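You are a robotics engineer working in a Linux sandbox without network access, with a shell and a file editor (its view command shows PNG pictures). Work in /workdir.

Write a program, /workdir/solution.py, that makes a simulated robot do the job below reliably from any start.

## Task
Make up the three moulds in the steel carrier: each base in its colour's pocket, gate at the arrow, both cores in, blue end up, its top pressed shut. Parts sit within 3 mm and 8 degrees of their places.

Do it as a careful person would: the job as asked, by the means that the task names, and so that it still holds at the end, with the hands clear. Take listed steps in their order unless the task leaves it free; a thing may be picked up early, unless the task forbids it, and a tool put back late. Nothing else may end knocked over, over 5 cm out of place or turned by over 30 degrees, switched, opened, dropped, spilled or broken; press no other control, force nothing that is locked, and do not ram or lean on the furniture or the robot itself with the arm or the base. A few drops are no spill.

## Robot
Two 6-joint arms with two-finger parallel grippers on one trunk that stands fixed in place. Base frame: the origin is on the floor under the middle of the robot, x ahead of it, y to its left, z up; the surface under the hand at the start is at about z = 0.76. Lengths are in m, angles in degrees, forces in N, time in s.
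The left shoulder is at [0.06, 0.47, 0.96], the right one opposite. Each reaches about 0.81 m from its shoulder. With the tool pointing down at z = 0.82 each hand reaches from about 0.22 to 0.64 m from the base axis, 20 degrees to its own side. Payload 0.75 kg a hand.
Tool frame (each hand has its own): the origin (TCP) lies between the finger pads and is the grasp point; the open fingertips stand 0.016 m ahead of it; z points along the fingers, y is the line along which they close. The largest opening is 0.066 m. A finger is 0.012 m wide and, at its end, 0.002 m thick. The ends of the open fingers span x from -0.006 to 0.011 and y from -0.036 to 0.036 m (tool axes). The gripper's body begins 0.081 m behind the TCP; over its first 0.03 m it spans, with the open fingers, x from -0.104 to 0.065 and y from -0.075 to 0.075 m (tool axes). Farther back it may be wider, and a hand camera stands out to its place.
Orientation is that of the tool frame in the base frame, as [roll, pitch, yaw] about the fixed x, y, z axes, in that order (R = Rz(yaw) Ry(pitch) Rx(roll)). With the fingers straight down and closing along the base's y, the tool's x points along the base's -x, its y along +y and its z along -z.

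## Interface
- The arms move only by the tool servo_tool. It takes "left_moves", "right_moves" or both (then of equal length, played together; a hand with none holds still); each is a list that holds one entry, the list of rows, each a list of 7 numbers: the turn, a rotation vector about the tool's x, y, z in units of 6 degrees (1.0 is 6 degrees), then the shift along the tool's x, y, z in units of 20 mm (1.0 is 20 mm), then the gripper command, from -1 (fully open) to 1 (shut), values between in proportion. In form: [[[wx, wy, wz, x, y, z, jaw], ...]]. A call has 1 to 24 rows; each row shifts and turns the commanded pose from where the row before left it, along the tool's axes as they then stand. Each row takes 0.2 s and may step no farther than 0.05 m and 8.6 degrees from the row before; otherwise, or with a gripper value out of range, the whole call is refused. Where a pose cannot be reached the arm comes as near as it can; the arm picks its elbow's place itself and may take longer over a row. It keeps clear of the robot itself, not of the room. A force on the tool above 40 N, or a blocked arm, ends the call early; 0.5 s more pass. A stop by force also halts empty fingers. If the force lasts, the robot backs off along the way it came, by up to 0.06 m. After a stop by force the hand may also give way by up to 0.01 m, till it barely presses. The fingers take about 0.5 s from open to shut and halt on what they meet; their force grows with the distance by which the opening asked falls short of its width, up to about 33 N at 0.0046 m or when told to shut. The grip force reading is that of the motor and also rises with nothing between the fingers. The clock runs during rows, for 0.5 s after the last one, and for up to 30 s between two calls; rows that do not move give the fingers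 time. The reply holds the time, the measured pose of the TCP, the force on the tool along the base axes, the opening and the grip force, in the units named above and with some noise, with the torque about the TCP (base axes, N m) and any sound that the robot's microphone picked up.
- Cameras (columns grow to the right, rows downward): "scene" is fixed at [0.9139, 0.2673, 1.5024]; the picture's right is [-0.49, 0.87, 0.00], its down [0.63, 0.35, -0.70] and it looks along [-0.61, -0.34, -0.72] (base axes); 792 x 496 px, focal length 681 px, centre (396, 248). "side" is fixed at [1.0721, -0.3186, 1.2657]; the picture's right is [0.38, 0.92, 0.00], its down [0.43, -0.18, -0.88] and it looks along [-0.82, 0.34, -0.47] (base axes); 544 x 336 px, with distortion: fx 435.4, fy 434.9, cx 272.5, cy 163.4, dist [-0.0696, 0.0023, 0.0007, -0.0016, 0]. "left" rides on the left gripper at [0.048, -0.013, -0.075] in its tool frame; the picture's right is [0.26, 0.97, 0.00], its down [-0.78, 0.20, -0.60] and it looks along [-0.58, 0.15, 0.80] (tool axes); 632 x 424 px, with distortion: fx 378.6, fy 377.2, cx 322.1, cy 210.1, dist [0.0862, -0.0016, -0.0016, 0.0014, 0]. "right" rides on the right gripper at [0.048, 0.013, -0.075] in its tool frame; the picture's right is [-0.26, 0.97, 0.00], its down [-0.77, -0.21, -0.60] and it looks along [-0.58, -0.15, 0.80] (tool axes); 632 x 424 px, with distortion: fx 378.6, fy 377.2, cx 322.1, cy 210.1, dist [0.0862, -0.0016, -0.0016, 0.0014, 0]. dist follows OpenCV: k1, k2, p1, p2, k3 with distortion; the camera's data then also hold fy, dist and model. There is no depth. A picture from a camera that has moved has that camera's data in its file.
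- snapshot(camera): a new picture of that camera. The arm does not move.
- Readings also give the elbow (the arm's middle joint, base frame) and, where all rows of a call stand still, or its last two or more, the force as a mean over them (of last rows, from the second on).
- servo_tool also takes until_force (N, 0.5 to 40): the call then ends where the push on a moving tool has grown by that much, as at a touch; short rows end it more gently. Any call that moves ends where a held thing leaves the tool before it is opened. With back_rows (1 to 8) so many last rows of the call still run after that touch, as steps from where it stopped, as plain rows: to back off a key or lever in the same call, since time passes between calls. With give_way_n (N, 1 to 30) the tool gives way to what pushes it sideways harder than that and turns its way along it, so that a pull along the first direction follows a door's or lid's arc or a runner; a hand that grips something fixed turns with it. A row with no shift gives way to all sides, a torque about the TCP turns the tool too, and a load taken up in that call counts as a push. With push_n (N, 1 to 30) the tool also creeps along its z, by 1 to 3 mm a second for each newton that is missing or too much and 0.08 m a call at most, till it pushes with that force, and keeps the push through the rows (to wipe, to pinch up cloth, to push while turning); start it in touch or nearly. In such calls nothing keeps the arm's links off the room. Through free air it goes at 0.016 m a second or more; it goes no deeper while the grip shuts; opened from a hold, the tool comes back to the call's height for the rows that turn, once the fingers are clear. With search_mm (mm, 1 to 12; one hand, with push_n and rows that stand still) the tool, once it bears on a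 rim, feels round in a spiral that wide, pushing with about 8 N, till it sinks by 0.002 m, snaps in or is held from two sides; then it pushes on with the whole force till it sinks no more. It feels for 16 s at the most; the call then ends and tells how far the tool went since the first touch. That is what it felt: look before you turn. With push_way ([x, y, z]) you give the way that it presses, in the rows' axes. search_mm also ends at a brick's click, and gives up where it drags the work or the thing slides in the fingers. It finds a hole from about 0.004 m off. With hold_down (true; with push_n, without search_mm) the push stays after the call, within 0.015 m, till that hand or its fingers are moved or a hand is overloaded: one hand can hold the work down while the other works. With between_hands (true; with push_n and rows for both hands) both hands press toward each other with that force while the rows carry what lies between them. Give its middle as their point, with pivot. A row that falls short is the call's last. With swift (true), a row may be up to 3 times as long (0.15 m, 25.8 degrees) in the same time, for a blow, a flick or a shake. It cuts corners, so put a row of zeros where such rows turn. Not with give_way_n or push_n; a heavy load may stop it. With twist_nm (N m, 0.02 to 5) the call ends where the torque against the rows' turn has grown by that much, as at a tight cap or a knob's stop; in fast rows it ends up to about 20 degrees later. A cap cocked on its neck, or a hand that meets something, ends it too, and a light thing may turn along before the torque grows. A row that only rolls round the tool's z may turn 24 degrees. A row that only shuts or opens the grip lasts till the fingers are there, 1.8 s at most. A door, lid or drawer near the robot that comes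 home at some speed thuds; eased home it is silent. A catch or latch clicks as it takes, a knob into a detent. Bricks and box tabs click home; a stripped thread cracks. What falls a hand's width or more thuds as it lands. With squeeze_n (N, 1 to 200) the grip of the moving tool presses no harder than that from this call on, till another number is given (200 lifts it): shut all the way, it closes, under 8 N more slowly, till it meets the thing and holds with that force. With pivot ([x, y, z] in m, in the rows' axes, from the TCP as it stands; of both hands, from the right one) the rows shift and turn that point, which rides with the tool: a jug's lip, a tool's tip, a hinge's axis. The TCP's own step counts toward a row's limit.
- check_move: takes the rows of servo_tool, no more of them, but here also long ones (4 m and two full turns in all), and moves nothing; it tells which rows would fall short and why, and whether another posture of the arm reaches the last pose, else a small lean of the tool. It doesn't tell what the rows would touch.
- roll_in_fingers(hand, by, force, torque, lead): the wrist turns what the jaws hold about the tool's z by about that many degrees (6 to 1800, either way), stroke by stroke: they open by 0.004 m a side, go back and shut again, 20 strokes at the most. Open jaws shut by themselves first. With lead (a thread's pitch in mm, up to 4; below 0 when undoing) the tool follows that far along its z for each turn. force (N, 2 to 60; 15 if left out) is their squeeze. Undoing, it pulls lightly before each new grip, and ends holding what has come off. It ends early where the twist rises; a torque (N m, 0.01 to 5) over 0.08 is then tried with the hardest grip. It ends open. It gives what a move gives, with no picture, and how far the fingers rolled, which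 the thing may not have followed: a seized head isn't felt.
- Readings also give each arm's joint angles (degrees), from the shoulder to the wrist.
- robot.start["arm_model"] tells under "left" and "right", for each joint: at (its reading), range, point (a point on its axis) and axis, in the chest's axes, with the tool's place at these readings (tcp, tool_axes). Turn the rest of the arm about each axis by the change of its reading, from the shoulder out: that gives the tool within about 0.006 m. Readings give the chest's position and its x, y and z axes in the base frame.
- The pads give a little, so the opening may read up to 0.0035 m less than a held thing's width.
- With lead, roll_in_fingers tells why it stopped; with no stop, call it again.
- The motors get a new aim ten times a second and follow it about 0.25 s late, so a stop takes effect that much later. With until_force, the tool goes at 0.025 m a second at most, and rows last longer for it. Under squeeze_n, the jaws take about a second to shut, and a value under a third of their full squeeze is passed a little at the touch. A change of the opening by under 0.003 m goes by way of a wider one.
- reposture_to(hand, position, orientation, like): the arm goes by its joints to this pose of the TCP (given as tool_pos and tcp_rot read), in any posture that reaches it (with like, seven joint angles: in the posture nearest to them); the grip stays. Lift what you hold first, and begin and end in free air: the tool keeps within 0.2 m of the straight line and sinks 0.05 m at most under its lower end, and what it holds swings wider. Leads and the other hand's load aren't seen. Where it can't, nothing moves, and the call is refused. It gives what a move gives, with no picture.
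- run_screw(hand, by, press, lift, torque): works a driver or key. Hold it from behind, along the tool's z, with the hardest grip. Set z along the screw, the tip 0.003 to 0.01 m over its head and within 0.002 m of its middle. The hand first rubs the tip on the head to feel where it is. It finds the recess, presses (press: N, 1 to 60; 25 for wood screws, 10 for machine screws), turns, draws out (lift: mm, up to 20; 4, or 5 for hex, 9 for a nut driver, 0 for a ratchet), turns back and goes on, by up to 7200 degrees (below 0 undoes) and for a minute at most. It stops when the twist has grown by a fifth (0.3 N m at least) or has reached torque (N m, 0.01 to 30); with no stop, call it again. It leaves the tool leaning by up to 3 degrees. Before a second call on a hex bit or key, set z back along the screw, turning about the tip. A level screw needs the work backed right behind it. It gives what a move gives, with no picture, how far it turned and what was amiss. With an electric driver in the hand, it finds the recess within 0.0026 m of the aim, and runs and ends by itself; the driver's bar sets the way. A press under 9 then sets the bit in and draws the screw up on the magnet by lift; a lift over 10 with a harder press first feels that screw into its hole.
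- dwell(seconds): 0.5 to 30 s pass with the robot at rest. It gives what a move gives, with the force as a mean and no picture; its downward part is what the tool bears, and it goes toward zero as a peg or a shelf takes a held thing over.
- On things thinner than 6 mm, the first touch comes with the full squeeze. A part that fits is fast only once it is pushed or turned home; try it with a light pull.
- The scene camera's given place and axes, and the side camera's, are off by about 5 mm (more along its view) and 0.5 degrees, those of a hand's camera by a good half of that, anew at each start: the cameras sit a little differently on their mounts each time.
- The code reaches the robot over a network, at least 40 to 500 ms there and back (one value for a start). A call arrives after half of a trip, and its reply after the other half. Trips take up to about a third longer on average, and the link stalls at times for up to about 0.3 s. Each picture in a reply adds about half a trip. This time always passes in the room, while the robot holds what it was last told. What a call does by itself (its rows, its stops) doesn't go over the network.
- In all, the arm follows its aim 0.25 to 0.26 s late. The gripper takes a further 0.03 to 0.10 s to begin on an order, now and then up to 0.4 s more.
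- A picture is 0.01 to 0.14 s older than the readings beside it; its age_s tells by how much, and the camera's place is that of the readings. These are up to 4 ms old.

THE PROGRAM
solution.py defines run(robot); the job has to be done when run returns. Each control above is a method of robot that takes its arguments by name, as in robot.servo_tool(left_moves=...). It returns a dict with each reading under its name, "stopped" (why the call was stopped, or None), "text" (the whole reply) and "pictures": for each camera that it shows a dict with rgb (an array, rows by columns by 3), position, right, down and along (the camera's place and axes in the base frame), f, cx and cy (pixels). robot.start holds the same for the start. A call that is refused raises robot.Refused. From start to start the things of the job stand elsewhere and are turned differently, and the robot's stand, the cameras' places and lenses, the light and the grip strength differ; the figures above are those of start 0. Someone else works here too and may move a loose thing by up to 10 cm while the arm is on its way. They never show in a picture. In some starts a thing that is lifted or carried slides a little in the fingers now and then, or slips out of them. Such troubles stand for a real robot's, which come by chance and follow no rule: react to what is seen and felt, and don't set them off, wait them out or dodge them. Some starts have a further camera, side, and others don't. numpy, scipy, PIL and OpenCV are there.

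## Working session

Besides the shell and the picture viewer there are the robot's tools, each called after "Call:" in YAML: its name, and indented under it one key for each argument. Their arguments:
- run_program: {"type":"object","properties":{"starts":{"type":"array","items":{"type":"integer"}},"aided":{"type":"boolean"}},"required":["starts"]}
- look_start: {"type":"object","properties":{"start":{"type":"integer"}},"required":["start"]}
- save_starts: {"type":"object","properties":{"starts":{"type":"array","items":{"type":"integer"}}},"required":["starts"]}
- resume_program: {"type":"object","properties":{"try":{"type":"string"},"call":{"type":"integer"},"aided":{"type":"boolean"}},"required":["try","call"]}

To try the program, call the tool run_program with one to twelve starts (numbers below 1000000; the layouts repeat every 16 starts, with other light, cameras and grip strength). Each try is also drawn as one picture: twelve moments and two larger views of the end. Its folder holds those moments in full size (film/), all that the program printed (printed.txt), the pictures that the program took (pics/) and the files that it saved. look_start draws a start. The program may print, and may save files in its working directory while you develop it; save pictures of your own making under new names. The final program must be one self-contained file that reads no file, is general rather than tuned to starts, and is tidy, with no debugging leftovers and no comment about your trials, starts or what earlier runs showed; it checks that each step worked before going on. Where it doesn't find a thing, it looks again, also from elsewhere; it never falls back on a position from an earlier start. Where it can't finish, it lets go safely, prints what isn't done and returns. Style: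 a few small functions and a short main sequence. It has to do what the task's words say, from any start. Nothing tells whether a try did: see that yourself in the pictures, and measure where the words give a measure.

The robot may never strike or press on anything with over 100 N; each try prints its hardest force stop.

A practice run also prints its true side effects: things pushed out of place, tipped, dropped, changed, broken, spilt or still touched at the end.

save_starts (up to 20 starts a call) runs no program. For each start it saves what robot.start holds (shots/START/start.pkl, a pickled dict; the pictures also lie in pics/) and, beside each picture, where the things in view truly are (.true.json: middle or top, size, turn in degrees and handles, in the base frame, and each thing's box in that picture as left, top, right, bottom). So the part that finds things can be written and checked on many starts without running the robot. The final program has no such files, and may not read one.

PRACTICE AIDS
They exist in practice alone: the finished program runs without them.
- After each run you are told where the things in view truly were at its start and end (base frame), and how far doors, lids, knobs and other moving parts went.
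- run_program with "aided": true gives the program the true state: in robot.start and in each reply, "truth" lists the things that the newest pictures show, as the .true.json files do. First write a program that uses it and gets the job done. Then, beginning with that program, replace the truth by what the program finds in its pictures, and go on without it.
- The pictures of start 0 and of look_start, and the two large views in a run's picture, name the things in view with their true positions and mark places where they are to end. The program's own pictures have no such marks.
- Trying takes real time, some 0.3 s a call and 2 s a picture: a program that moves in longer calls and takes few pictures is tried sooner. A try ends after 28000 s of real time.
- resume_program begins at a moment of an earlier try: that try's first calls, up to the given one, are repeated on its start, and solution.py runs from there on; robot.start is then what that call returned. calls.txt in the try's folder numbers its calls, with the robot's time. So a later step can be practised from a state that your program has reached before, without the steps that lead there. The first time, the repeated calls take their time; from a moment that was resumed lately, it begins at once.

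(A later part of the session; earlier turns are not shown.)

Call:
run_program:
  starts: [4,10,0,9,11,5]

```text
start 4: the program ran to its end; ended at 123 s after 50 calls; force stops 0; side effects: none; picture: runs/005_start4/film.png
truly, at the start (base frame, m): steel mould carrier middle [0.455, 0.178, 0.767], turned -92.0 degrees; pink mould base middle [0.313, 0.22, 0.774], turned -86.0 degrees; broad blue-tipped core middle [0.476, -0.025, 0.781], turned -90.0 degrees; narrow blue-tipped core middle [0.49, 0.031, 0.776], turned -95.0 degrees; brown mould base middle [0.317, 0.113, 0.774], turned -10.0 degrees; broad blue-tipped core middle [0.519, -0.061, 0.776], turned -11.0 degrees; narrow blue-tipped core middle [0.436, -0.065, 0.781], turned -90.0 degrees; purple mould base middle [0.398, 0.367, 0.774], turned -94.0 degrees; broad blue-tipped core middle [0.442, -0.178, 0.776], turned 45.0 degrees; narrow blue-tipped core middle [0.373, -0.072, 0.776], turned -70.0 degrees; pink mould top middle [0.352, -0.176, 0.77], turned 42.0 degrees; brown mould top middle [0.328, 0.018, 0.77], turned -95.0 degrees; purple mould top middle [0.315, -0.086, 0.77], turned -96.0 degrees; core stand middle [0.456, -0.065, 0.767], turned -90.0 degrees; wax ring middle [0.596, 0.131, 0.767], turned -82.0 degrees; wax ring middle [0.591, 0.09, 0.767], turned -104.0 degrees
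truly, at the end (base frame, m): steel mould carrier middle [0.455, 0.178, 0.767], turned -92.0 degrees; pink mould base middle [0.313, 0.22, 0.774], turned -86.0 degrees; broad blue-tipped core middle [0.476, -0.025, 0.781], turned -90.0 degrees; narrow blue-tipped core middle [0.49, 0.031, 0.776], turned -95.0 degrees; brown mould base middle [0.317, 0.113, 0.774], turned -10.0 degrees; broad blue-tipped core middle [0.519, -0.061, 0.776], turned -11.0 degrees; narrow blue-tipped core middle [0.436, -0.065, 0.781], turned -90.0 degrees; purple mould base middle [0.398, 0.367, 0.774], turned -94.0 degrees; broad blue-tipped core middle [0.442, -0.178, 0.776], turned 45.0 degrees; narrow blue-tipped core middle [0.373, -0.072, 0.776], turned -70.0 degrees; pink mould top middle [0.352, -0.176, 0.77], turned 42.0 degrees; brown mould top middle [0.328, 0.018, 0.77], turned -95.0 degrees; purple mould top middle [0.315, -0.086, 0.77], turned -96.0 degrees; core stand middle [0.456, -0.065, 0.767], turned -90.0 degrees; bench scale tare button middle [0.584, -0.175, 0.779], slid to -0.0 (shut 0.0, open 0.002); wax ring middle [0.596, 0.131, 0.767], turned -82.0 degrees
truly, parts that move: bench scale tare button slides from 0 (shut) to 2 (open) mm: -0 at the start, -0 to -0 on the way, -0 at the end
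-15.7]
0 d3 right [-0.03  1.63  0.36 -0.05 -0.15  0.07] [ -2.5  -3.  -15.8]
0 s1.5 left [-0.08  1.59  0.55  0.21  0.12 -0.23] [ -4.2   4.  -16.3]
0 s1.5 right [ 0.05  1.41  0.17 -0.12  0.18  0.18] [ -2.7  -2.5 -13. ]
0 s2 left [-0.05  1.31  0.54  0.05 -0.29 -0.06] [ -3.    2.4 -13.9]
0 s2 right [-0.1   1.46  0.52 -0.05 -0.28  0.  ] [ -2.2  -3.5 -15.1]
1 none left [-0.22  1.56 -0.48  0.07  0.7  -0.14] [-2.1 -0.  -8. ]
1 none right [ 0.26  0.22 -0.19 -0.    0.47  0.26] [-1.6  0.9 -0.6]
1 ff left [-0.03  1.    0.32  0.26  0.08 -0.06] [-2.7  2.7 -7.8]
1 ff right [ 0.17  1.07  0.04  0.2   0.13 -0.05] [-2.8 -0.  -7.1]
1 d1 left [ 0.13  0.37  0.16  0.13  0.17 -0.14] [-1.   2.2 -3.1]
1 d1 right [ 0.11  0.61  0.28  0.15  0.12 -0.08] [-3.2 -0.9 -5.2]
1 d1.5 left [ 0.03  0.5   0.19  0.05  0.08 -0.2 ] [-1.6  1.6 -4.1]
1 d1.5 right [ 0.01  0.7   0.13  0.18  0.05 -0.09] [-2.  -0.7 -5.1]
1 d2.2 left [ 0.04  0.89  0.19 -0.03  0.14 -0.03] [-2.3  1.9 -6.6]
1 d2.2 right [ 0.1   1.    0.27 -0.23 -0.01  0.12] [-2.5 -1.9 -7.6]
1 d3 left [ 0.    1.24  0.11 -0.08  0.09  0.05] [-2.4  1.5 -8.5]
1 d3 right [ 0.12  1.09  0.43 -0.18 -0.04  0.21] [-3.5 -2.3 -8.9]
1 s1.5 left [ 0.03  1.04  0.2  -0.15  0.28 -0.08] [-3.2  2.  -7.6]
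1 s1.5 right [ 0.08  1.1   0.25  0.2  -0.11 -0.24] [-2.9 -0.8 -8.2]
1 s2 left [ 0.09  1.16  0.14 -0.08  0.14 -0.16] [-2.3  2.1 -8.1]
1 s2 right [0.05 1.   0.19 0.04 0.03 0.12] [-2.5 -1.3 -7.3]
2 none left [ 0.28  1.08 -0.93 -0.08  1.07  0.1 ] [ 0.9  2.1 -5. ]
2 none right [-0.23  0.5  -0.7   0.13  0.99 -0.17] [ 0.5 -1.7 -1. ]
2 ff left [ 0.06  1.11  0.25  0.28 -0.26  0.08] [ -0.7   2.4 -11.2]
2 ff right [ 0.07  1.21  0.1  -0.32  0.22  0.25] [ -2.1  -2.3 -11.3]
2 d1 left [ 0.03  1.16 -0.22  0.07  0.26  0.11] [-0.9  1.3 -9.3]
2 d1 right [ 0.01  2.43  0.33  0.22 -0.1   0.02] [ -4.6  -2.6 -23.2]
2 d1.5 left [0.02 1.16 0.02 0.   0.11 0.03] [ -1.6   1.5 -10.4]
2 d1.5 right [ 0.11  0.97  0.14 -0.15  0.16  0.05] [-2.4 -1.3 -9.3]
2 d2.2 left [ 0.02  1.53  0.11 -0.08  0.21 -0.04] [ -2.9   2.2 -14.2]
2 d2.2 right [0.05 1.37 0.35 0.1  0.   0.11] [ -3.5  -1.8 -13.9]
2 d3 left [ 0.07  2.17  0.04 -0.03  0.07  0.1 ] [ -2.7   2.8 -19.5]
2 d3 right [ 0.18  1.6   0.3  -0.22  0.07  0.23] [ -3.8  -2.  -15.7]
2 s1.5 left [ 0.09  1.38  0.15 -0.11  0.05  0.03] [ -2.1   2.2 -13. ]
2 s1.5 right [ 0.03  1.5   0.33  0.04 -0.19  0.1 ] [ -2.8  -1.8 -15. ]
2 s2 left [-0.02  1.46  0.47  0.06 -0.09 -0.13] [ -3.4   2.7 -15.3]
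2 s2 right [ 0.03  1.55  0.43  0.03 -0.33  0.01] [ -2.9  -1.8 -15.9]

start 10: the program ran to its end; ended at 108 s after 50 calls; force stops 0; side effects: none; picture: runs/005_start10/film.png
truly, at the start (base frame, m): steel mould carrier middle [0.391, 0.107, 0.767], turned -90.0 degrees; pink mould base middle [0.272, 0.204, 0.774], turned -77.0 degrees; broad blue-tipped core middle [0.452, -0.059, 0.781], turned -97.0 degrees; narrow blue-tipped core middle [0.412, -0.054, 0.781], turned -97.0 degrees; brown mould base middle [0.278, 0.066, 0.774], turned 77.0 degrees; broad blue-tipped core middle [0.447, -0.099, 0.781], turned -97.0 degrees; narrow blue-tipped core middle [0.407, -0.094, 0.781], turned -97.0 degrees; purple mould base middle [0.342, 0.283, 0.774], turned -96.0 degrees; broad blue-tipped core middle [0.461, -0.241, 0.776], turned -112.0 degrees; narrow blue-tipped core middle [0.319, -0.18, 0.776], turned 2.0 degrees; pink mould top middle [0.337, -0.256, 0.77], turned -27.0 degrees; brown mould top middle [0.275, -0.023, 0.77], turned -92.0 degrees; purple mould top middle [0.306, -0.105, 0.77], turned -106.0 degrees; talc tin lid middle [0.545, 0.2, 0.778], turned -90.0 degrees; wax ring middle [0.546, 0.081, 0.767], turned -82.0 degrees; talc tin middle [0.545, 0.2, 0.771], turned -90.0 degrees
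truly, at the end (base frame, m): steel mould carrier middle [0.391, 0.107, 0.767], turned -90.0 degrees; pink mould base middle [0.272, 0.204, 0.774], turned -77.0 degrees; broad blue-tipped core middle [0.452, -0.059, 0.781], turned -97.0 degrees; narrow blue-tipped core middle [0.412, -0.054, 0.781], turned -97.0 degrees; brown mould base middle [0.278, 0.066, 0.774], turned 77.0 degrees; broad blue-tipped core middle [0.447, -0.099, 0.781], turned -97.0 degrees; narrow blue-tipped core middle [0.407, -0.094, 0.781], turned -97.0 degrees; purple mould base middle [0.342, 0.283, 0.774], turned -96.0 degrees; broad blue-tipped core middle [0.461, -0.241, 0.776], turned -112.0 degrees; narrow blue-tipped core middle [0.319, -0.18, 0.776], turned 2.0 degrees; pink mould top middle [0.337, -0.256, 0.77], turned -27.0 degrees; brown mould top middle [0.275, -0.023, 0.77], turned -92.0 degrees; purple mould top middle [0.306, -0.105, 0.77], turned -106.0 degrees; core stand middle [0.427, -0.096, 0.767], turned -97.0 degrees; talc tin lid middle [0.545, 0.2, 0.778], turned -90.0 degrees; talc tin middle [0.545, 0.2, 0.771], turned -90.0 degrees
truly, parts that move: bench scale tare button slides from 0 (shut) to 2 (open) mm: -0 at the start, -0 to -0 on the way, -0 at the end
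.46  0.67 -0.06 -0.29 -0.02] [ -3.2  -3.6 -15.8]
0 s1.5 left [ 0.14  1.66  0.44 -0.24 -0.11  0.04] [ -3.    3.4 -16.4]
0 s1.5 right [-0.1   1.4   0.54  0.1  -0.1   0.05] [ -3.   -3.6 -14.7]
0 s2 left [-0.18  1.42  0.16  0.12  0.18 -0.2 ] [ -3.4   1.7 -13. ]
0 s2 right [ 0.01  1.11  0.61 -0.13 -0.1  -0.16] [ -3.1  -3.4 -12.5]
1 none left [-0.17  1.68 -0.17  0.12  0.55 -0.01] [ -3.1   1.4 -10.1]
1 none right [ 0.32  0.15 -0.12 -0.14  0.32  0.59] [-1.4  1.  -0.4]
1 ff left [-0.07  1.09  0.13  0.09  0.2  -0.11] [-2.6  1.7 -7.6]
1 ff right [ 0.25  0.96  0.29  0.26 -0.29  0.11] [-3.2  0.6 -7.5]
1 d1 left [ 0.14  0.47  0.1   0.1  -0.01  0.08] [-0.3  1.7 -3.5]
1 d1 right [ 0.02  0.5   0.47 -0.04  0.16  0.14] [-3.5 -2.5 -5.3]
1 d1.5 left [ 0.09  0.74 -0.07  0.05  0.46  0.27] [-1.4  1.9 -4.5]
1 d1.5 right [ 0.04  0.75  0.26 -0.15 -0.17  0.02] [-1.6 -1.4 -6. ]
1 d2.2 left [-0.16  1.1   0.19  0.08  0.13 -0.2 ] [-3.1  1.3 -7.9]
1 d2.2 right [ 0.03  1.    0.11 -0.08 -0.2   0.08] [-1.2 -0.9 -7. ]
1 d3 left [-0.07  1.1   0.25  0.03 -0.21 -0.18] [-2.2  1.2 -8.2]
1 d3 right [-0.06  1.08  0.43  0.03 -0.3  -0.18] [-2.5 -2.2 -8.9]
1 s1.5 left [-0.15  1.01  0.25  0.06  0.02 -0.08] [-3.   1.2 -7.6]
1 s1.5 right [-0.07  0.8   0.4  -0.07  0.08 -0.14] [-2.8 -2.9 -6.9]
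1 s2 left [ 0.08  0.88  0.33  0.06  0.07 -0.15] [-2.5  2.7 -7.1]
1 s2 right [-0.09  0.97  0.16 -0.07  0.14 -0.26] [-1.9 -2.4 -7. ]
2 none left [ 0.14  1.31 -0.17  0.05  0.56  0.04] [ -1.5   3.  -10.8]
2 none right [-0.06  0.57 -0.42 -0.08  0.55  0.06] [ 0. -1. -3.]
2 ff left [-0.14  1.31  0.05  0.08 -0.01 -0.25] [ -2.3   0.6 -11.9]
2 ff right [ 0.    1.47  0.03  0.16  0.3  -0.06] [ -3.   -1.7 -13.2]
2 d1 left [ 0.    1.34  0.32 -0.02  0.12  0.02] [ -3.2   2.5 -13.5]
2 d1 right [-0.03  2.32  0.32  0.08 -0.14 -0.08] [ -3.8  -3.  -22.2]
2 d1.5 left [-0.01  1.35 -0.06 -0.05  0.21 -0.09] [ -2.1   1.3 -11.7]
2 d1.5 right [-0.04  1.05  0.23  0.03 -0.28  0.04] [ -1.2  -1.3 -10.5]
2 d2.2 left [-0.06  1.74  0.63  0.1  -0.25 -0.07] [ -4.1   3.  -18.6]
2 d2.2 right [-0.03  1.63  0.04 -0.05  0.04  0.07] [ -1.9  -2.1 -14.7]
2 d3 left [ 0.04  1.72 -0.1  -0.02  0.15 -0.04] [ -1.9   1.9 -14.9]
2 d3 right [-0.28  1.56 -0.02  0.09  0.18 -0.32] [ -0.9  -3.5 -13.8]
2 s1.5 left [-0.    1.6   0.4   0.22 -0.17  0.15] [ -2.6   3.  -16.2]
2 s1.5 right [-0.06  1.56  0.46 -0.09 -0.04 -0.15] [ -3.1  -3.5 -16.2]
2 s2 left [ 0.    1.71  0.48  0.06 -0.35 -0.2 ] [ -2.9   2.6 -17.6]
2 s2 right [-0.06  1.6   0.34 -0.16 -0.03 -0.23] [ -2.5  -3.4 -15.9]

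start 0: the program ran to its end; ended at 117 s after 50 calls; force stops 0; side effects: none; picture: runs/005_start0/film.png
truly, at the start (base frame, m): steel mould carrier middle [0.496, 0.126, 0.767], turned -89.0 degrees; pink mould base middle [0.379, 0.142, 0.774], turned 63.0 degrees; broad blue-tipped core middle [0.526, -0.075, 0.781], turned -90.0 degrees; narrow blue-tipped core middle [0.486, -0.075, 0.781], turned -90.0 degrees; brown mould base middle [0.386, 0.068, 0.774], turned -90.0 degrees; broad blue-tipped core middle [0.569, -0.142, 0.776], turned 137.0 degrees; narrow blue-tipped core middle [0.486, -0.115, 0.781], turned -90.0 degrees; purple mould base middle [0.389, 0.263, 0.774], turned -100.0 degrees; broad blue-tipped core middle [0.535, -0.303, 0.776], turned -128.0 degrees; narrow blue-tipped core middle [0.44, -0.047, 0.776], turned -11.0 degrees; pink mould top middle [0.459, -0.266, 0.77], turned -105.0 degrees; brown mould top middle [0.374, -0.028, 0.77], turned 20.0 degrees; purple mould top middle [0.382, -0.122, 0.77], turned -94.0 degrees; core stand middle [0.506, -0.115, 0.767], turned -90.0 degrees; bench scale tare button middle [0.634, -0.225, 0.779], slid to -0.0 (shut 0.0, open 0.002)
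truly, at the end (base frame, m): steel mould carrier middle [0.496, 0.126, 0.767], turned -89.0 degrees; pink mould base middle [0.379, 0.142, 0.774], turned 63.0 degrees; broad blue-tipped core middle [0.526, -0.075, 0.781], turned -90.0 degrees; narrow blue-tipped core middle [0.486, -0.075, 0.781], turned -90.0 degrees; brown mould base middle [0.386, 0.068, 0.774], turned -90.0 degrees; broad blue-tipped core middle [0.569, -0.142, 0.776], turned 137.0 degrees; narrow blue-tipped core middle [0.486, -0.115, 0.781], turned -90.0 degrees; purple mould base middle [0.389, 0.263, 0.774], turned -100.0 degrees; broad blue-tipped core middle [0.535, -0.303, 0.776], turned -128.0 degrees; narrow blue-tipped core middle [0.44, -0.047, 0.776], turned -11.0 degrees; pink mould top middle [0.459, -0.266, 0.77], turned -105.0 degrees; brown mould top middle [0.374, -0.028, 0.77], turned 20.0 degrees; purple mould top middle [0.382, -0.122, 0.77], turned -94.0 degrees; core stand middle [0.506, -0.115, 0.767], turned -90.0 degrees; talc tin lid middle [0.645, 0.2, 0.778], turned -90.0 degrees; bench scale tare button middle [0.634, -0.225, 0.779], slid to -0.0 (shut 0.0, open 0.002)
truly, parts that move: bench scale tare button slides from 0 (shut) to 2 (open) mm: -0 at the start, -0 to -0 on the way, -0 at the end
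  1.72  0.42 -0.14 -0.24 -0.14] [ -2.2  -3.6 -16.9]
0 s1.5 left [ 0.05  1.4   0.26  0.12 -0.19 -0.08] [ -1.5   2.6 -13.4]
0 s1.5 right [-0.11  1.56  0.39  0.1  -0.26 -0.05] [ -2.2  -2.9 -15.4]
0 s2 left [-0.15  1.53  0.4   0.04 -0.09 -0.35] [ -3.8   2.  -15.1]
0 s2 right [ 0.13  1.45  0.29 -0.27 -0.26  0.11] [ -2.2  -1.8 -13.9]
1 none left [-0.15  1.35 -0.51  0.24  0.92 -0.07] [-1.7  0.9 -6.5]
1 none right [ 0.28  0.2  -0.25 -0.14  0.39  0.56] [-0.9  1.1 -0.2]
1 ff left [ 0.01  0.99  0.29  0.01  0.23 -0.19] [-3.2  2.5 -7.6]
1 ff right [ 0.26  0.78  0.48  0.23 -0.15 -0.07] [-4.3 -0.3 -7.1]
1 d1 left [-0.    0.62  0.27  0.16 -0.05  0.02] [-1.7  1.8 -5.2]
1 d1 right [ 0.1   0.39  0.59 -0.15 -0.14  0.08] [-3.2 -2.1 -5.1]
1 d1.5 left [-0.    0.82  0.16  0.11  0.08 -0.06] [-1.8  1.7 -6. ]
1 d1.5 right [ 0.15  0.65  0.21 -0.05 -0.08  0.38] [-2.1 -0.5 -5.1]
1 d2.2 left [-0.03  1.09  0.33 -0.08  0.01 -0.08] [-3.3  1.9 -8.5]
1 d2.2 right [ 0.    1.09  0.1   0.1   0.11 -0.06] [-2.3 -1.3 -7.5]
1 d3 left [-0.2   1.13  0.3   0.11  0.13 -0.15] [-3.8  1.6 -8.6]
1 d3 right [ 0.03  1.09  0.34  0.17 -0.05 -0.18] [-3.3 -1.6 -8.5]
1 s1.5 left [-0.24  0.8   0.35  0.29  0.03 -0.4 ] [-3.2  1.5 -6.7]
1 s1.5 right [ 0.04  1.17  0.36 -0.11  0.03  0.29] [-3.3 -2.5 -9.1]
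1 s2 left [-0.22  0.9   0.34 -0.01  0.12 -0.21] [-4.   1.1 -7.3]
1 s2 right [ 0.01  1.34  0.11  0.03 -0.24 -0.11] [-1.6 -1.  -9.2]
2 none left [ 0.28  1.96 -0.87 -0.04  1.05  0.21] [ -0.3   3.2 -13.1]
2 none right [-0.06  0.57 -0.85  0.08  0.86 -0.18] [ 0.5  0.1 -0.8]
2 ff left [-0.01  1.47  0.59 -0.17 -0.26 -0.14] [ -3.8   2.2 -16. ]
2 ff right [-0.15  1.13  0.16 -0.12  0.33 -0.12] [ -1.8  -3.6 -10.9]
2 d1 left [ 0.03  1.37  0.09 -0.1   0.26 -0.12] [ -2.7   2.1 -12.6]
2 d1 right [ 0.03  2.26  0.43 -0.1   0.07  0.03] [ -4.7  -3.8 -22.2]
2 d1.5 left [ 0.1   1.37  0.09  0.03  0.11 -0.09] [ -1.6   2.6 -12.6]
2 d1.5 right [-0.05  0.77  0.27  0.12 -0.1   0.11] [-1.6 -1.4 -8.2]
2 d2.2 left [ 0.18  1.64  0.66  0.17 -0.25  0.14] [ -2.6   4.8 -17.8]
2 d2.2 right [ 0.06  1.24  0.4  -0.11 -0.01  0.18] [ -3.1  -2.3 -13. ]
2 d3 left [ 0.03  1.76  0.46  0.17 -0.17 -0.01] [ -3.    3.4 -17.9]
2 d3 right [-0.01  1.49  0.15 -0.04  0.06  0.19] [ -2.4  -2.2 -14. ]
2 s1.5 left [ 0.02  1.43  0.57 -0.02 -0.23 -0.06] [ -3.3   2.8 -15.6]
2 s1.5 right [ 0.18  1.39  0.41 -0.04 -0.1   0.18] [ -3.9  -1.3 -14.4]
2 s2 left [ 0.2   1.41  0.55 -0.1  -0.24  0.04] [ -2.3   3.7 -15.3]
2 s2 right [-0.05  1.54  0.67 -0.15 -0.3   0.08] [ -3.1  -3.7 -17. ]

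start 9: the program ran to its end; ended at 109 s after 50 calls; force stops 0; side effects: none; picture: runs/005_start9/film.png
truly, at the start (base frame, m): steel mould carrier middle [0.458, 0.16, 0.767], turned -83.0 degrees; pink mould base middle [0.309, 0.207, 0.774], turned -6.0 degrees; broad blue-tipped core middle [0.516, 0.001, 0.776], turned -131.0 degrees; narrow blue-tipped core middle [0.388, -0.076, 0.776], turned -59.0 degrees; brown mould base middle [0.326, 0.102, 0.774], turned -34.0 degrees; broad blue-tipped core middle [0.508, -0.058, 0.776], turned -122.0 degrees; narrow blue-tipped core middle [0.436, -0.065, 0.781], turned -90.0 degrees; purple mould base middle [0.345, 0.378, 0.774], turned -24.0 degrees; broad blue-tipped core middle [0.533, -0.098, 0.769], turned 86.0 degrees; narrow blue-tipped core middle [0.39, -0.108, 0.776], turned 73.0 degrees; pink mould top middle [0.404, -0.195, 0.77], turned -95.0 degrees; brown mould top middle [0.344, 0.006, 0.77], turned -90.0 degrees; purple mould top middle [0.326, -0.098, 0.77], turned 167.0 degrees; core stand middle [0.456, -0.065, 0.767], turned -90.0 degrees; wax ring middle [0.591, 0.09, 0.767], turned -104.0 degrees; wax ring middle [0.596, 0.131, 0.767], turned -82.0 degrees
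truly, at the end (base frame, m): steel mould carrier middle [0.458, 0.16, 0.767], turned -83.0 degrees; pink mould base middle [0.309, 0.207, 0.774], turned -6.0 degrees; broad blue-tipped core middle [0.516, 0.001, 0.776], turned -131.0 degrees; narrow blue-tipped core middle [0.388, -0.076, 0.776], turned -59.0 degrees; brown mould base middle [0.326, 0.102, 0.774], turned -34.0 degrees; broad blue-tipped core middle [0.508, -0.058, 0.776], turned -122.0 degrees; narrow blue-tipped core middle [0.436, -0.065, 0.781], turned -90.0 degrees; purple mould base middle [0.345, 0.378, 0.774], turned -24.0 degrees; broad blue-tipped core middle [0.533, -0.098, 0.769], turned 86.0 degrees; narrow blue-tipped core middle [0.39, -0.108, 0.776], turned 73.0 degrees; pink mould top middle [0.404, -0.195, 0.77], turned -95.0 degrees; brown mould top middle [0.344, 0.006, 0.77], turned -90.0 degrees; purple mould top middle [0.326, -0.098, 0.77], turned 167.0 degrees; core stand middle [0.456, -0.065, 0.767], turned -90.0 degrees; bench scale tare button middle [0.584, -0.175, 0.779], slid to -0.0 (shut 0.0, open 0.002); wax ring middle [0.596, 0.131, 0.767], turned -82.0 degrees
truly, parts that move: bench scale tare button slides from 0 (shut) to 2 (open) mm: -0 at the start, -0 to -0 on the way, -0 at the end
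.78  0.28  0.02 -0.01  0.13] [ -3.4  -2.5 -16.7]
0 s1.5 left [ 0.03  1.45  0.13 -0.02  0.05  0.05] [ -2.1   2.2 -13.1]
0 s1.5 right [-0.09  1.39  0.28 -0.13 -0.04 -0.05] [ -1.7  -3.2 -13.3]
0 s2 left [-0.01  1.48  0.82 -0.02 -0.39 -0.19] [ -4.    3.5 -16.7]
0 s2 right [ 0.19  1.21  0.72 -0.06 -0.09 -0.  ] [ -4.9  -2.6 -13.9]
1 none left [-0.11  1.3   0.04  0.11  0.21 -0.16] [-2.6  1.4 -8.6]
1 none right [ 0.2   0.13  0.09 -0.08  0.21 -0.06] [-1.8 -0.  -1.2]
1 ff left [ 0.15  1.24  0.02 -0.11  0.4   0.32] [-2.3  2.5 -8.1]
1 ff right [ 0.11  1.28  0.05  0.1  -0.03  0.05] [-2.3 -0.4 -8.5]
1 d1 left [ 0.03  0.42  0.04  0.1   0.1  -0.03] [-0.7  1.1 -2.9]
1 d1 right [ 0.02  0.58  0.26  0.08  0.1  -0.03] [-2.5 -1.4 -4.9]
1 d1.5 left [-0.09  0.68  0.06  0.08  0.17 -0.23] [-1.8  0.9 -4.7]
1 d1.5 right [ 0.08  0.88  0.14  0.09 -0.08  0.13] [-2.  -0.5 -6.3]
1 d2.2 left [ 0.05  1.16  0.11 -0.11  0.03 -0.08] [-2.   1.5 -8. ]
1 d2.2 right [-0.02  1.22  0.34  0.01 -0.21  0.17] [-2.6 -2.  -9.4]
1 d3 left [-0.01  0.89  0.49  0.06 -0.1  -0.04] [-3.2  2.5 -7.9]
1 d3 right [ 0.02  1.06  0.29  0.03 -0.13 -0.11] [-2.5 -1.6 -8.1]
1 s1.5 left [-0.09  1.19  0.05  0.06  0.04 -0.21] [-2.   1.  -7.9]
1 s1.5 right [ 0.01  0.87  0.31  0.03  0.03 -0.12] [-2.8 -1.9 -7. ]
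1 s2 left [-0.2   0.91  0.31 -0.04  0.01 -0.37] [-3.5  0.8 -7.2]
1 s2 right [ 0.05  1.27 -0.21  0.03  0.16  0.02] [-1.1 -0.3 -7.3]
2 none left [ 0.23  1.42 -0.04 -0.03  0.25  0.05] [ -1.    3.3 -12.5]
2 none right [-0.14  0.71  0.06  0.05  0.09  0.04] [-0.6 -1.9 -6.6]
2 ff left [ 0.02  1.39 -0.16 -0.04  0.41 -0.16] [ -2.1   1.7 -11.6]
2 ff right [-0.02  1.42  0.03 -0.19  0.24  0.22] [ -1.9  -2.6 -12.8]
2 d1 left [ 0.05  1.32  0.17 -0.05  0.01 -0.03] [ -2.1   2.  -12.6]
2 d1 right [-0.03  2.45  0.08  0.06  0.11 -0.08] [ -3.6  -3.  -22.2]
2 d1.5 left [ 0.02  1.32  0.06 -0.05  0.11 -0.05] [ -2.1   1.7 -12.1]
2 d1.5 right [-0.05  1.19  0.31 -0.02 -0.09  0.05] [ -2.1  -2.3 -12.2]
2 d2.2 left [-0.06  1.72  0.05  0.16  0.27 -0.09] [ -3.    2.4 -15.6]
2 d2.2 right [-0.    1.59  0.14  0.1  -0.02  0.05] [ -2.6  -1.7 -14.9]
2 d3 left [-0.07  1.82  0.53 -0.15 -0.41 -0.01] [ -3.9   1.7 -18.8]
2 d3 right [-0.04  1.98  0.17 -0.1  -0.03  0.07] [ -2.6  -2.9 -18.5]
2 s1.5 left [ 0.1   1.34  0.38 -0.03 -0.08  0.02] [ -2.4   2.9 -13.8]
2 s1.5 right [-0.    1.44 -0.01  0.04  0.21  0.08] [ -2.3  -1.7 -12.8]
2 s2 left [-0.    1.27  0.93  0.04 -0.5  -0.2 ] [ -3.8   3.2 -15.9]
2 s2 right [ 0.    1.66  0.45  0.01 -0.19  0.18] [ -3.3  -2.6 -17. ]

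start 11: the program ran to its end; ended at 105 s after 50 calls; force stops 0; side effects: none; picture: runs/005_start11/film.png
truly, at the start (base frame, m): steel mould carrier middle [0.411, 0.083, 0.767], turned -92.0 degrees; pink mould base middle [0.311, 0.181, 0.774], turned -1.0 degrees; broad blue-tipped core middle [0.469, -0.092, 0.776], turned -104.0 degrees; narrow blue-tipped core middle [0.386, -0.075, 0.781], turned -90.0 degrees; brown mould base middle [0.275, 0.057, 0.774], turned -92.0 degrees; broad blue-tipped core middle [0.426, -0.115, 0.781], turned -90.0 degrees; narrow blue-tipped core middle [0.386, -0.115, 0.781], turned -90.0 degrees; purple mould base middle [0.322, 0.282, 0.774], turned -64.0 degrees; broad blue-tipped core middle [0.47, -0.221, 0.776], turned 145.0 degrees; narrow blue-tipped core middle [0.419, -0.191, 0.766], turned 161.0 degrees; pink mould top middle [0.29, -0.202, 0.77], turned 145.0 degrees; brown mould top middle [0.287, -0.014, 0.77], turned -76.0 degrees; purple mould top middle [0.288, -0.107, 0.77], turned -106.0 degrees; bench scale tare button middle [0.534, -0.225, 0.779], slid to -0.0 (shut 0.0, open 0.002); core stand middle [0.406, -0.115, 0.767], turned -90.0 degrees; rubber stamp middle [0.54, -0.34, 0.796], turned -84.0 degrees
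truly, at the end (base frame, m): steel mould carrier middle [0.411, 0.083, 0.767], turned -92.0 degrees; pink mould base middle [0.311, 0.181, 0.774], turned -1.0 degrees; broad blue-tipped core middle [0.469, -0.092, 0.776], turned -104.0 degrees; narrow blue-tipped core middle [0.386, -0.075, 0.781], turned -90.0 degrees; brown mould base middle [0.275, 0.057, 0.774], turned -92.0 degrees; broad blue-tipped core middle [0.426, -0.115, 0.781], turned -90.0 degrees; narrow blue-tipped core middle [0.386, -0.115, 0.781], turned -90.0 degrees; purple mould base middle [0.322, 0.282, 0.774], turned -64.0 degrees; broad blue-tipped core middle [0.47, -0.221, 0.776], turned 145.0 degrees; narrow blue-tipped core middle [0.419, -0.191, 0.766], turned 161.0 degrees; pink mould top middle [0.29, -0.202, 0.77], turned 145.0 degrees; brown mould top middle [0.287, -0.014, 0.77], turned -76.0 degrees; purple mould top middle [0.288, -0.107, 0.77], turned -106.0 degrees; core stand middle [0.406, -0.115, 0.767], turned -90.0 degrees; talc tin lid middle [0.545, 0.2, 0.778], turned -90.0 degrees; bench scale tare button middle [0.534, -0.225, 0.779], slid to -0.0 (shut 0.0, open 0.002)
truly, parts that move: bench scale tare button slides from 0 (shut) to 2 (open) mm: -0 at the start, -0 to -0 on the way, -0 at the end
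.1 -15.9]
0 d3 right [-0.02  1.48  0.36  0.1  -0.14 -0.06] [ -2.8  -2.4 -14.5]
0 s1.5 left [-0.04  1.46  0.2  -0.1  -0.09  0.01] [ -2.6   1.5 -13.5]
0 s1.5 right [-0.01  1.57  0.4   0.03 -0.34  0.16] [ -2.4  -2.3 -15.5]
0 s2 left [-0.01  1.22  0.53  0.05 -0.06 -0.12] [ -3.2   3.1 -13.1]
0 s2 right [-0.12  1.19  0.79  0.01 -0.08 -0.34] [ -3.5  -4.7 -14.1]
1 none left [-0.23  1.52 -0.18  0.06  0.44 -0.35] [-2.9  0.5 -9. ]
1 none right [ 0.17  0.13 -0.17  0.12  0.34  0.11] [-1.1  1.  -0.1]
1 ff left [ 0.02  1.02  0.44 -0.05  0.12  0.16] [-3.8  2.8 -8.5]
1 ff right [ 0.13  1.2  -0.13 -0.15  0.27  0.3 ] [-1.7 -0.8 -7.2]
1 d1 left [ 0.06  0.47  0.42  0.13 -0.19 -0.2 ] [-1.7  2.2 -4.9]
1 d1 right [-0.03  0.67  0.31  0.08 -0.04  0.02] [-2.3 -1.6 -5.7]
1 d1.5 left [ 0.1   0.87  0.23 -0.03  0.12  0.22] [-2.2  2.3 -6.6]
1 d1.5 right [-0.03  0.88  0.28  0.09 -0.22  0.12] [-1.9 -1.3 -6.9]
1 d2.2 left [0.18 0.97 0.26 0.07 0.05 0.05] [-1.8  3.  -7.4]
1 d2.2 right [0.01 1.13 0.2  0.01 0.03 0.1 ] [-2.5 -1.7 -8.2]
1 d3 left [ 0.12  1.09  0.29 -0.08  0.06  0.07] [-2.6  2.6 -8.3]
1 d3 right [-0.01  1.18  0.2  -0.06 -0.1   0.21] [-2.  -1.8 -8.5]
1 s1.5 left [-0.03  0.8   0.49  0.13 -0.09 -0.2 ] [-3.1  2.5 -7.3]
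1 s1.5 right [-0.1   0.96  0.41  0.03 -0.15  0.08] [-2.5 -2.5 -8. ]
1 s2 left [-0.18  1.04  0.33  0.08  0.06 -0.41] [-3.6  1.5 -8.1]
1 s2 right [-0.11  1.01  0.18 -0.23  0.07 -0.08] [-1.5 -2.8 -7.3]
2 none left [0.14 1.07 0.06 0.   0.15 0.15] [-1.1  2.5 -9.8]
2 none right [-0.04  0.75 -0.12 -0.    0.01 -0.14] [-0.2 -0.6 -6.1]
2 ff left [-0.11  1.05  0.28 -0.   -0.06 -0.  ] [ -2.8   1.  -10.8]
2 ff right [-0.07  1.4  -0.01 -0.12  0.24 -0.05] [ -1.6  -2.6 -12.4]
2 d1 left [-0.01  1.06  0.45  0.02 -0.09 -0.01] [ -2.8   2.2 -11.7]
2 d1 right [ 0.12  2.37  0.07 -0.13 -0.04  0.13] [ -3.5  -2.  -21.5]
2 d1.5 left [ 0.05  1.11  0.53  0.1  -0.16  0.03] [ -2.5   3.  -12.5]
2 d1.5 right [-0.03  0.92  0.12  0.05 -0.18 -0.04] [-1.  -0.9 -8.8]
2 d2.2 left [ 0.13  1.71  0.82  0.11 -0.41  0.22] [ -3.3   4.6 -19.3]
2 d2.2 right [0.07 1.22 0.24 0.12 0.11 0.02] [ -3.3  -1.4 -12.1]
2 d3 left [ 0.04  1.46  0.76 -0.01 -0.44  0.06] [ -3.4   3.1 -16.8]
2 d3 right [ 0.12  1.76 -0.11 -0.21  0.17  0.17] [ -2.4  -1.4 -15.2]
2 s1.5 left [ 0.06  1.32  0.29 -0.19 -0.09  0.33] [ -2.5   1.9 -13.2]
2 s1.5 right [ 0.14  1.52  0.01 -0.17  0.02  0.28] [ -2.3  -1.  -13.6]
2 s2 left [ 0.04  1.33  1.   -0.02 -0.55 -0.14] [ -3.9   3.5 -16.8]
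2 s2 right [ 0.08  1.68 -0.08  0.04  0.04  0.06] [ -2.3  -0.8 -14.6]

start 5: the program ran to its end; ended at 116 s after 50 calls; force stops 0; side effects: none; picture: runs/005_start5/film.png
truly, at the start (base frame, m): steel mould carrier middle [0.457, 0.038, 0.767], turned -98.0 degrees; pink mould base middle [0.326, 0.109, 0.774], turned 87.0 degrees; broad blue-tipped core middle [0.476, -0.125, 0.781], turned -90.0 degrees; narrow blue-tipped core middle [0.377, -0.133, 0.776], turned -147.0 degrees; brown mould base middle [0.332, 0.025, 0.774], turned -101.0 degrees; broad blue-tipped core middle [0.519, -0.126, 0.776], turned 107.0 degrees; narrow blue-tipped core middle [0.436, -0.165, 0.781], turned -90.0 degrees; purple mould base middle [0.375, 0.222, 0.774], turned 128.0 degrees; broad blue-tipped core middle [0.519, -0.205, 0.776], turned 167.0 degrees; narrow blue-tipped core middle [0.39, -0.196, 0.776], turned 29.0 degrees; pink mould top middle [0.416, -0.317, 0.77], turned 60.0 degrees; brown mould top middle [0.341, -0.067, 0.77], turned -18.0 degrees; purple mould top middle [0.316, -0.18, 0.77], turned -87.0 degrees; core stand middle [0.456, -0.165, 0.767], turned -90.0 degrees; bench scale tare button middle [0.584, -0.275, 0.779], slid to -0.0 (shut 0.0, open 0.002); wax ring middle [0.596, 0.031, 0.767], turned -82.0 degrees
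truly, at the end (base frame, m): steel mould carrier middle [0.457, 0.038, 0.767], turned -98.0 degrees; pink mould base middle [0.326, 0.109, 0.774], turned 87.0 degrees; broad blue-tipped core middle [0.476, -0.125, 0.781], turned -90.0 degrees; narrow blue-tipped core middle [0.377, -0.133, 0.776], turned -147.0 degrees; brown mould base middle [0.332, 0.025, 0.774], turned -101.0 degrees; broad blue-tipped core middle [0.519, -0.126, 0.776], turned 107.0 degrees; narrow blue-tipped core middle [0.436, -0.165, 0.781], turned -90.0 degrees; purple mould base middle [0.375, 0.222, 0.774], turned 128.0 degrees; broad blue-tipped core middle [0.519, -0.205, 0.776], turned 167.0 degrees; narrow blue-tipped core middle [0.39, -0.196, 0.776], turned 29.0 degrees; pink mould top middle [0.416, -0.317, 0.77], turned 60.0 degrees; brown mould top middle [0.341, -0.067, 0.77], turned -18.0 degrees; purple mould top middle [0.316, -0.18, 0.77], turned -87.0 degrees; core stand middle [0.456, -0.165, 0.767], turned -90.0 degrees; talc tin lid middle [0.595, 0.15, 0.778], turned -90.0 degrees; talc tin middle [0.595, 0.15, 0.771], turned -90.0 degrees
truly, parts that move: bench scale tare button slides from 0 (shut) to 2 (open) mm: -0 at the start, -0 to -0 on the way, -0 at the end
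[-0.13  1.69  0.35  0.    0.16 -0.15] [ -2.9  -4.2 -16.2]
0 s1.5 left [-0.02  1.62  0.47 -0.1  -0.1  -0.17] [ -3.7   2.8 -16.2]
0 s1.5 right [ 0.05  1.54  0.21 -0.04 -0.19  0.15] [ -2.2  -1.7 -14.3]
0 s2 left [-0.11  1.32  0.52 -0.11 -0.14 -0.26] [ -4.    2.  -13.9]
0 s2 right [-0.22  1.26  0.44 -0.14  0.06 -0.39] [ -1.6  -4.8 -13. ]
1 none left [-0.15  1.87 -0.27 -0.06  0.48 -0.3 ] [ -2.9   0.7 -10.9]
1 none right [ 0.16  0.09 -0.49 -0.07  0.82  0.39] [-0.4  0.7  1.6]
1 ff left [-0.08  1.02  0.22  0.33  0.08 -0.16] [-2.3  2.2 -7.5]
1 ff right [-0.01  0.85  0.19  0.23  0.07  0.06] [-2.5 -1.1 -6.3]
1 d1 left [0.02 0.58 0.17 0.09 0.17 0.08] [-1.8  1.8 -4.5]
1 d1 right [ 0.13  0.65  0.4  -0.13  0.15  0.2 ] [-3.5 -2.  -5.9]
1 d1.5 left [-0.04  0.47  0.25  0.08  0.2  -0.09] [-2.4  1.7 -4.1]
1 d1.5 right [ 0.1   0.86 -0.06 -0.11  0.26 -0.05] [-1.6 -0.8 -5.3]
1 d2.2 left [-0.01  0.99  0.2   0.13  0.   -0.07] [-2.   1.9 -7.3]
1 d2.2 right [ 0.06  0.92 -0.02 -0.04  0.23  0.07] [-1.8 -1.  -5.9]
1 d3 left [-0.01  0.91  0.63 -0.08 -0.1  -0.06] [-4.2  2.7 -8.6]
1 d3 right [ 0.13  1.34  0.13 -0.22  0.29  0.44] [-3.2 -2.1 -9.2]
1 s1.5 left [-0.03  1.11  0.24  0.14 -0.15 -0.  ] [-2.   1.7 -8.2]
1 s1.5 right [ 0.08  0.81  0.47  0.01  0.07 -0.03] [-3.9 -2.2 -7.3]
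1 s2 left [-0.14  1.24  0.09 -0.02  0.03 -0.33] [-2.6  0.7 -8.4]
1 s2 right [ 0.14  0.98  0.27 -0.23  0.01  0.25] [-2.7 -1.7 -7.5]
2 none left [ 0.18  1.43 -0.84 -0.05  0.9   0.01] [ 0.1  1.8 -8.6]
2 none right [-0.26  0.57 -0.26 -0.02  0.47 -0.16] [ 0.6 -2.6 -3.8]
2 ff left [-0.01  1.46 -0.61  0.17  0.69 -0.25] [ -0.9   1.3 -10. ]
2 ff right [ 0.04  1.34 -0.01  0.08 -0.11 -0.09] [ -1.6  -0.5 -11.9]
2 d1 left [ 0.05  1.45 -0.14 -0.13  0.13 -0.  ] [ -1.5   1.2 -12.2]
2 d1 right [ 0.    2.51 -0.06 -0.03  0.39  0.08] [ -3.9  -3.2 -22. ]
2 d1.5 left [ 0.09  1.43  0.14 -0.03  0.07  0.01] [ -2.    2.5 -13.4]
2 d1.5 right [ 0.07  1.11 -0.11 -0.13  0.12  0.  ] [-1.3 -0.8 -9.4]
2 d2.2 left [ 0.03  1.62  0.24  0.05 -0.15 -0.07] [ -2.2   2.3 -15.6]
2 d2.2 right [ 0.02  1.14  0.25 -0.02  0.03  0.02] [ -2.5  -1.8 -11.4]
2 d3 left [-0.04  1.48  0.93 -0.05 -0.28 -0.1 ] [ -5.1   3.4 -17.8]
2 d3 right [ 0.06  1.61  0.37 -0.08  0.01  0.07] [ -3.6  -2.5 -16.1]
2 s1.5 left [-0.05  1.6   0.26  0.08  0.12 -0.06] [ -3.4   2.5 -15.5]
2 s1.5 right [-0.02  1.36  0.43 -0.21  0.04  0.13] [ -2.9  -3.4 -14.2]
2 s2 left [ 0.02  1.67 -0.02 -0.01  0.13  0.04] [ -2.2   1.9 -14.8]
2 s2 right [-0.13  1.63  0.21 -0.13 -0.08 -0.  ] [ -1.6  -3.3 -15.6]
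```

```bash
cd /workdir; ls -la --time-style=full-iso runs/005*/{log.pkl,solution.py} | awk '{print $7,$9}'; head -20 runs/005_start4/printed.txt; python3 -c "
import glob,re,numpy as np
np.set_printoptions(precision=2,suppress=True,linewidth=200)
D={}
for f in glob.glob('runs/005*/printed.txt'):
    for l in open(f).read().split('\n')[4:]:
        w=l.replace('[',' ').replace(']',' ').split()
        if len(w)==12: D.setdefault(w[1],[]).append([float(x) for x in w[3:]])
for k,v in D.items(): v=np.array(v); print(k,v.mean(0),v.std(0))
"
```

```text
14:39:48.385374255 runs/005_start0/log.pkl
14:38:09.048613749 runs/005_start0/solution.py
14:40:03.534738437 runs/005_start10/log.pkl
14:38:34.362095821 runs/005_start10/solution.py
14:39:40.767002028 runs/005_start11/log.pkl
14:38:09.118018827 runs/005_start11/solution.py
14:39:51.567709805 runs/005_start4/log.pkl
14:38:08.242053476 runs/005_start4/solution.py
14:39:43.326014995 runs/005_start5/log.pkl
14:38:08.082832003 runs/005_start5/solution.py
14:39:59.522014268 runs/005_start9/log.pkl
14:38:31.526162944 runs/005_start9/solution.py
[0.31 0.3  0.2 ] [0.06 0.47 0.96] [-50.94 -66.81  69.42   0.07  88.11 -50.94] [50.9, 12.0, 0.0, 80.6, 0.0, 88.2, 50.9]
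[0.31 0.3  0.2 ] [ 0.06 -0.47  0.96] [ 52.43 -58.96  54.25   0.09  95.41  52.43] [52.4, 19.8, 0.0, 65.5, 0.1, 95.4, 52.4]
1.3 [0.399, 0.1987, 0.9302] [179.9, -0.1, 180.0]
2.9 [0.3981, -0.1992, 0.9175] [-178.9, -1.6, -179.8]
0 none left [ 0.04  0.33 -0.3   0.01  0.39  0.04] [ 0.1  0.5 -1.4]
0 none right [-0.25  0.31 -0.09  0.06  0.42 -0.07] [ 0.3 -2.4 -2.2]
0 ff left [-0.01  1.28  0.28 -0.27 -0.14 -0.21] [ -2.8   1.3 -12.4]
0 ff right [ 0.02  1.12  0.31 -0.2   0.11 -0.02] [ -2.4  -2.9 -11.2]
0 d1 left [ 0.14  1.25  0.3   0.05  0.01 -0.06] [ -1.6   3.4 -12.2]
0 d1 right [ 0.07  0.8   0.4  -0.03 -0.2  -0.02] [-2.2 -1.4 -8.8]
0 d1.5 left [-0.02  0.86  0.13 -0.04  0.06  0.2 ] [-1.8  1.3 -8.1]
0 d1.5 right [-0.02  0.98  0.23 -0.18 -0.09  0.04] [-1.2 -2.2 -9.6]
0 d2.2 left [ 0.04  1.32  0.13  0.05 -0.03  0.13] [ -1.5   2.1 -12. ]
0 d2.2 right [ 0.03  1.28  0.37 -0.12 -0.16  0.16] [ -2.3  -2.4 -12.8]
0 d3 left [-0.    1.68  0.25  0.13 -0.02 -0.13] [ -2.5   2.9 -15.7]
0 d3 right [-0.03  1.63  0.36 -0.05 -0.15  0.07] [ -2.5  -3.  -15.8]
0 s1.5 left [-0.08  1.59  0.55  0.21  0.12 -0.23] [ -4.2   4.  -16.3]
0 s1.5 right [ 0.05  1.41  0.17 -0.12  0.18  0.18] [ -2.7  -2.5 -13. ]
0 s2 left [-0.05  1.31  0.54  0.05 -0.29 -0.06] [ -3.    2.4 -13.9]
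0 s2 right [-0.1   1.46  0.52 -0.05 -0.28  0.  ] [ -2.2  -3.5 -15.1]
none [ 0.01  0.71 -0.27  0.01  0.51  0.02 -0.71  0.39 -4.32] [0.19 0.58 0.3  0.08 0.29 0.22 1.1  1.66 4.08]
ff [ -0.     1.17   0.21   0.03   0.06  -0.02  -2.33   0.26 -10.49] [0.11 0.17 0.26 0.19 0.24 0.16 1.06 2.43 2.28]
d1 [  0.04   1.11   0.26   0.03   0.02  -0.01  -2.4   -0.08 -10.57] [0.06 0.65 0.19 0.09 0.16 0.11 1.1  2.22 6.  ]
d1.5 [ 0.01  0.94  0.19 -0.    0.01  0.02 -1.85  0.27 -8.64] [0.06 0.22 0.16 0.09 0.16 0.13 0.5  1.75 2.64]
d2.2 [  0.02   1.31   0.3   -0.01  -0.05   0.03  -2.58   0.32 -12.11] [0.07 0.25 0.21 0.1  0.17 0.1  0.68 2.41 3.7 ]
d3 [ -0.01   1.47   0.35  -0.02  -0.07   0.01  -2.98   0.   -13.64] [0.1  0.3  0.22 0.1  0.18 0.15 0.83 2.63 3.82]
s1.5 [ -0.     1.31   0.32  -0.    -0.04  -0.    -2.77  -0.   -12.23] [0.09 0.27 0.15 0.13 0.13 0.16 0.62 2.45 3.41]
s2 [ -0.03   1.31   0.39  -0.04  -0.1   -0.12  -2.86  -0.13 -12.55] [0.11 0.24 0.27 0.09 0.19 0.17 0.86 2.65 3.67]
```

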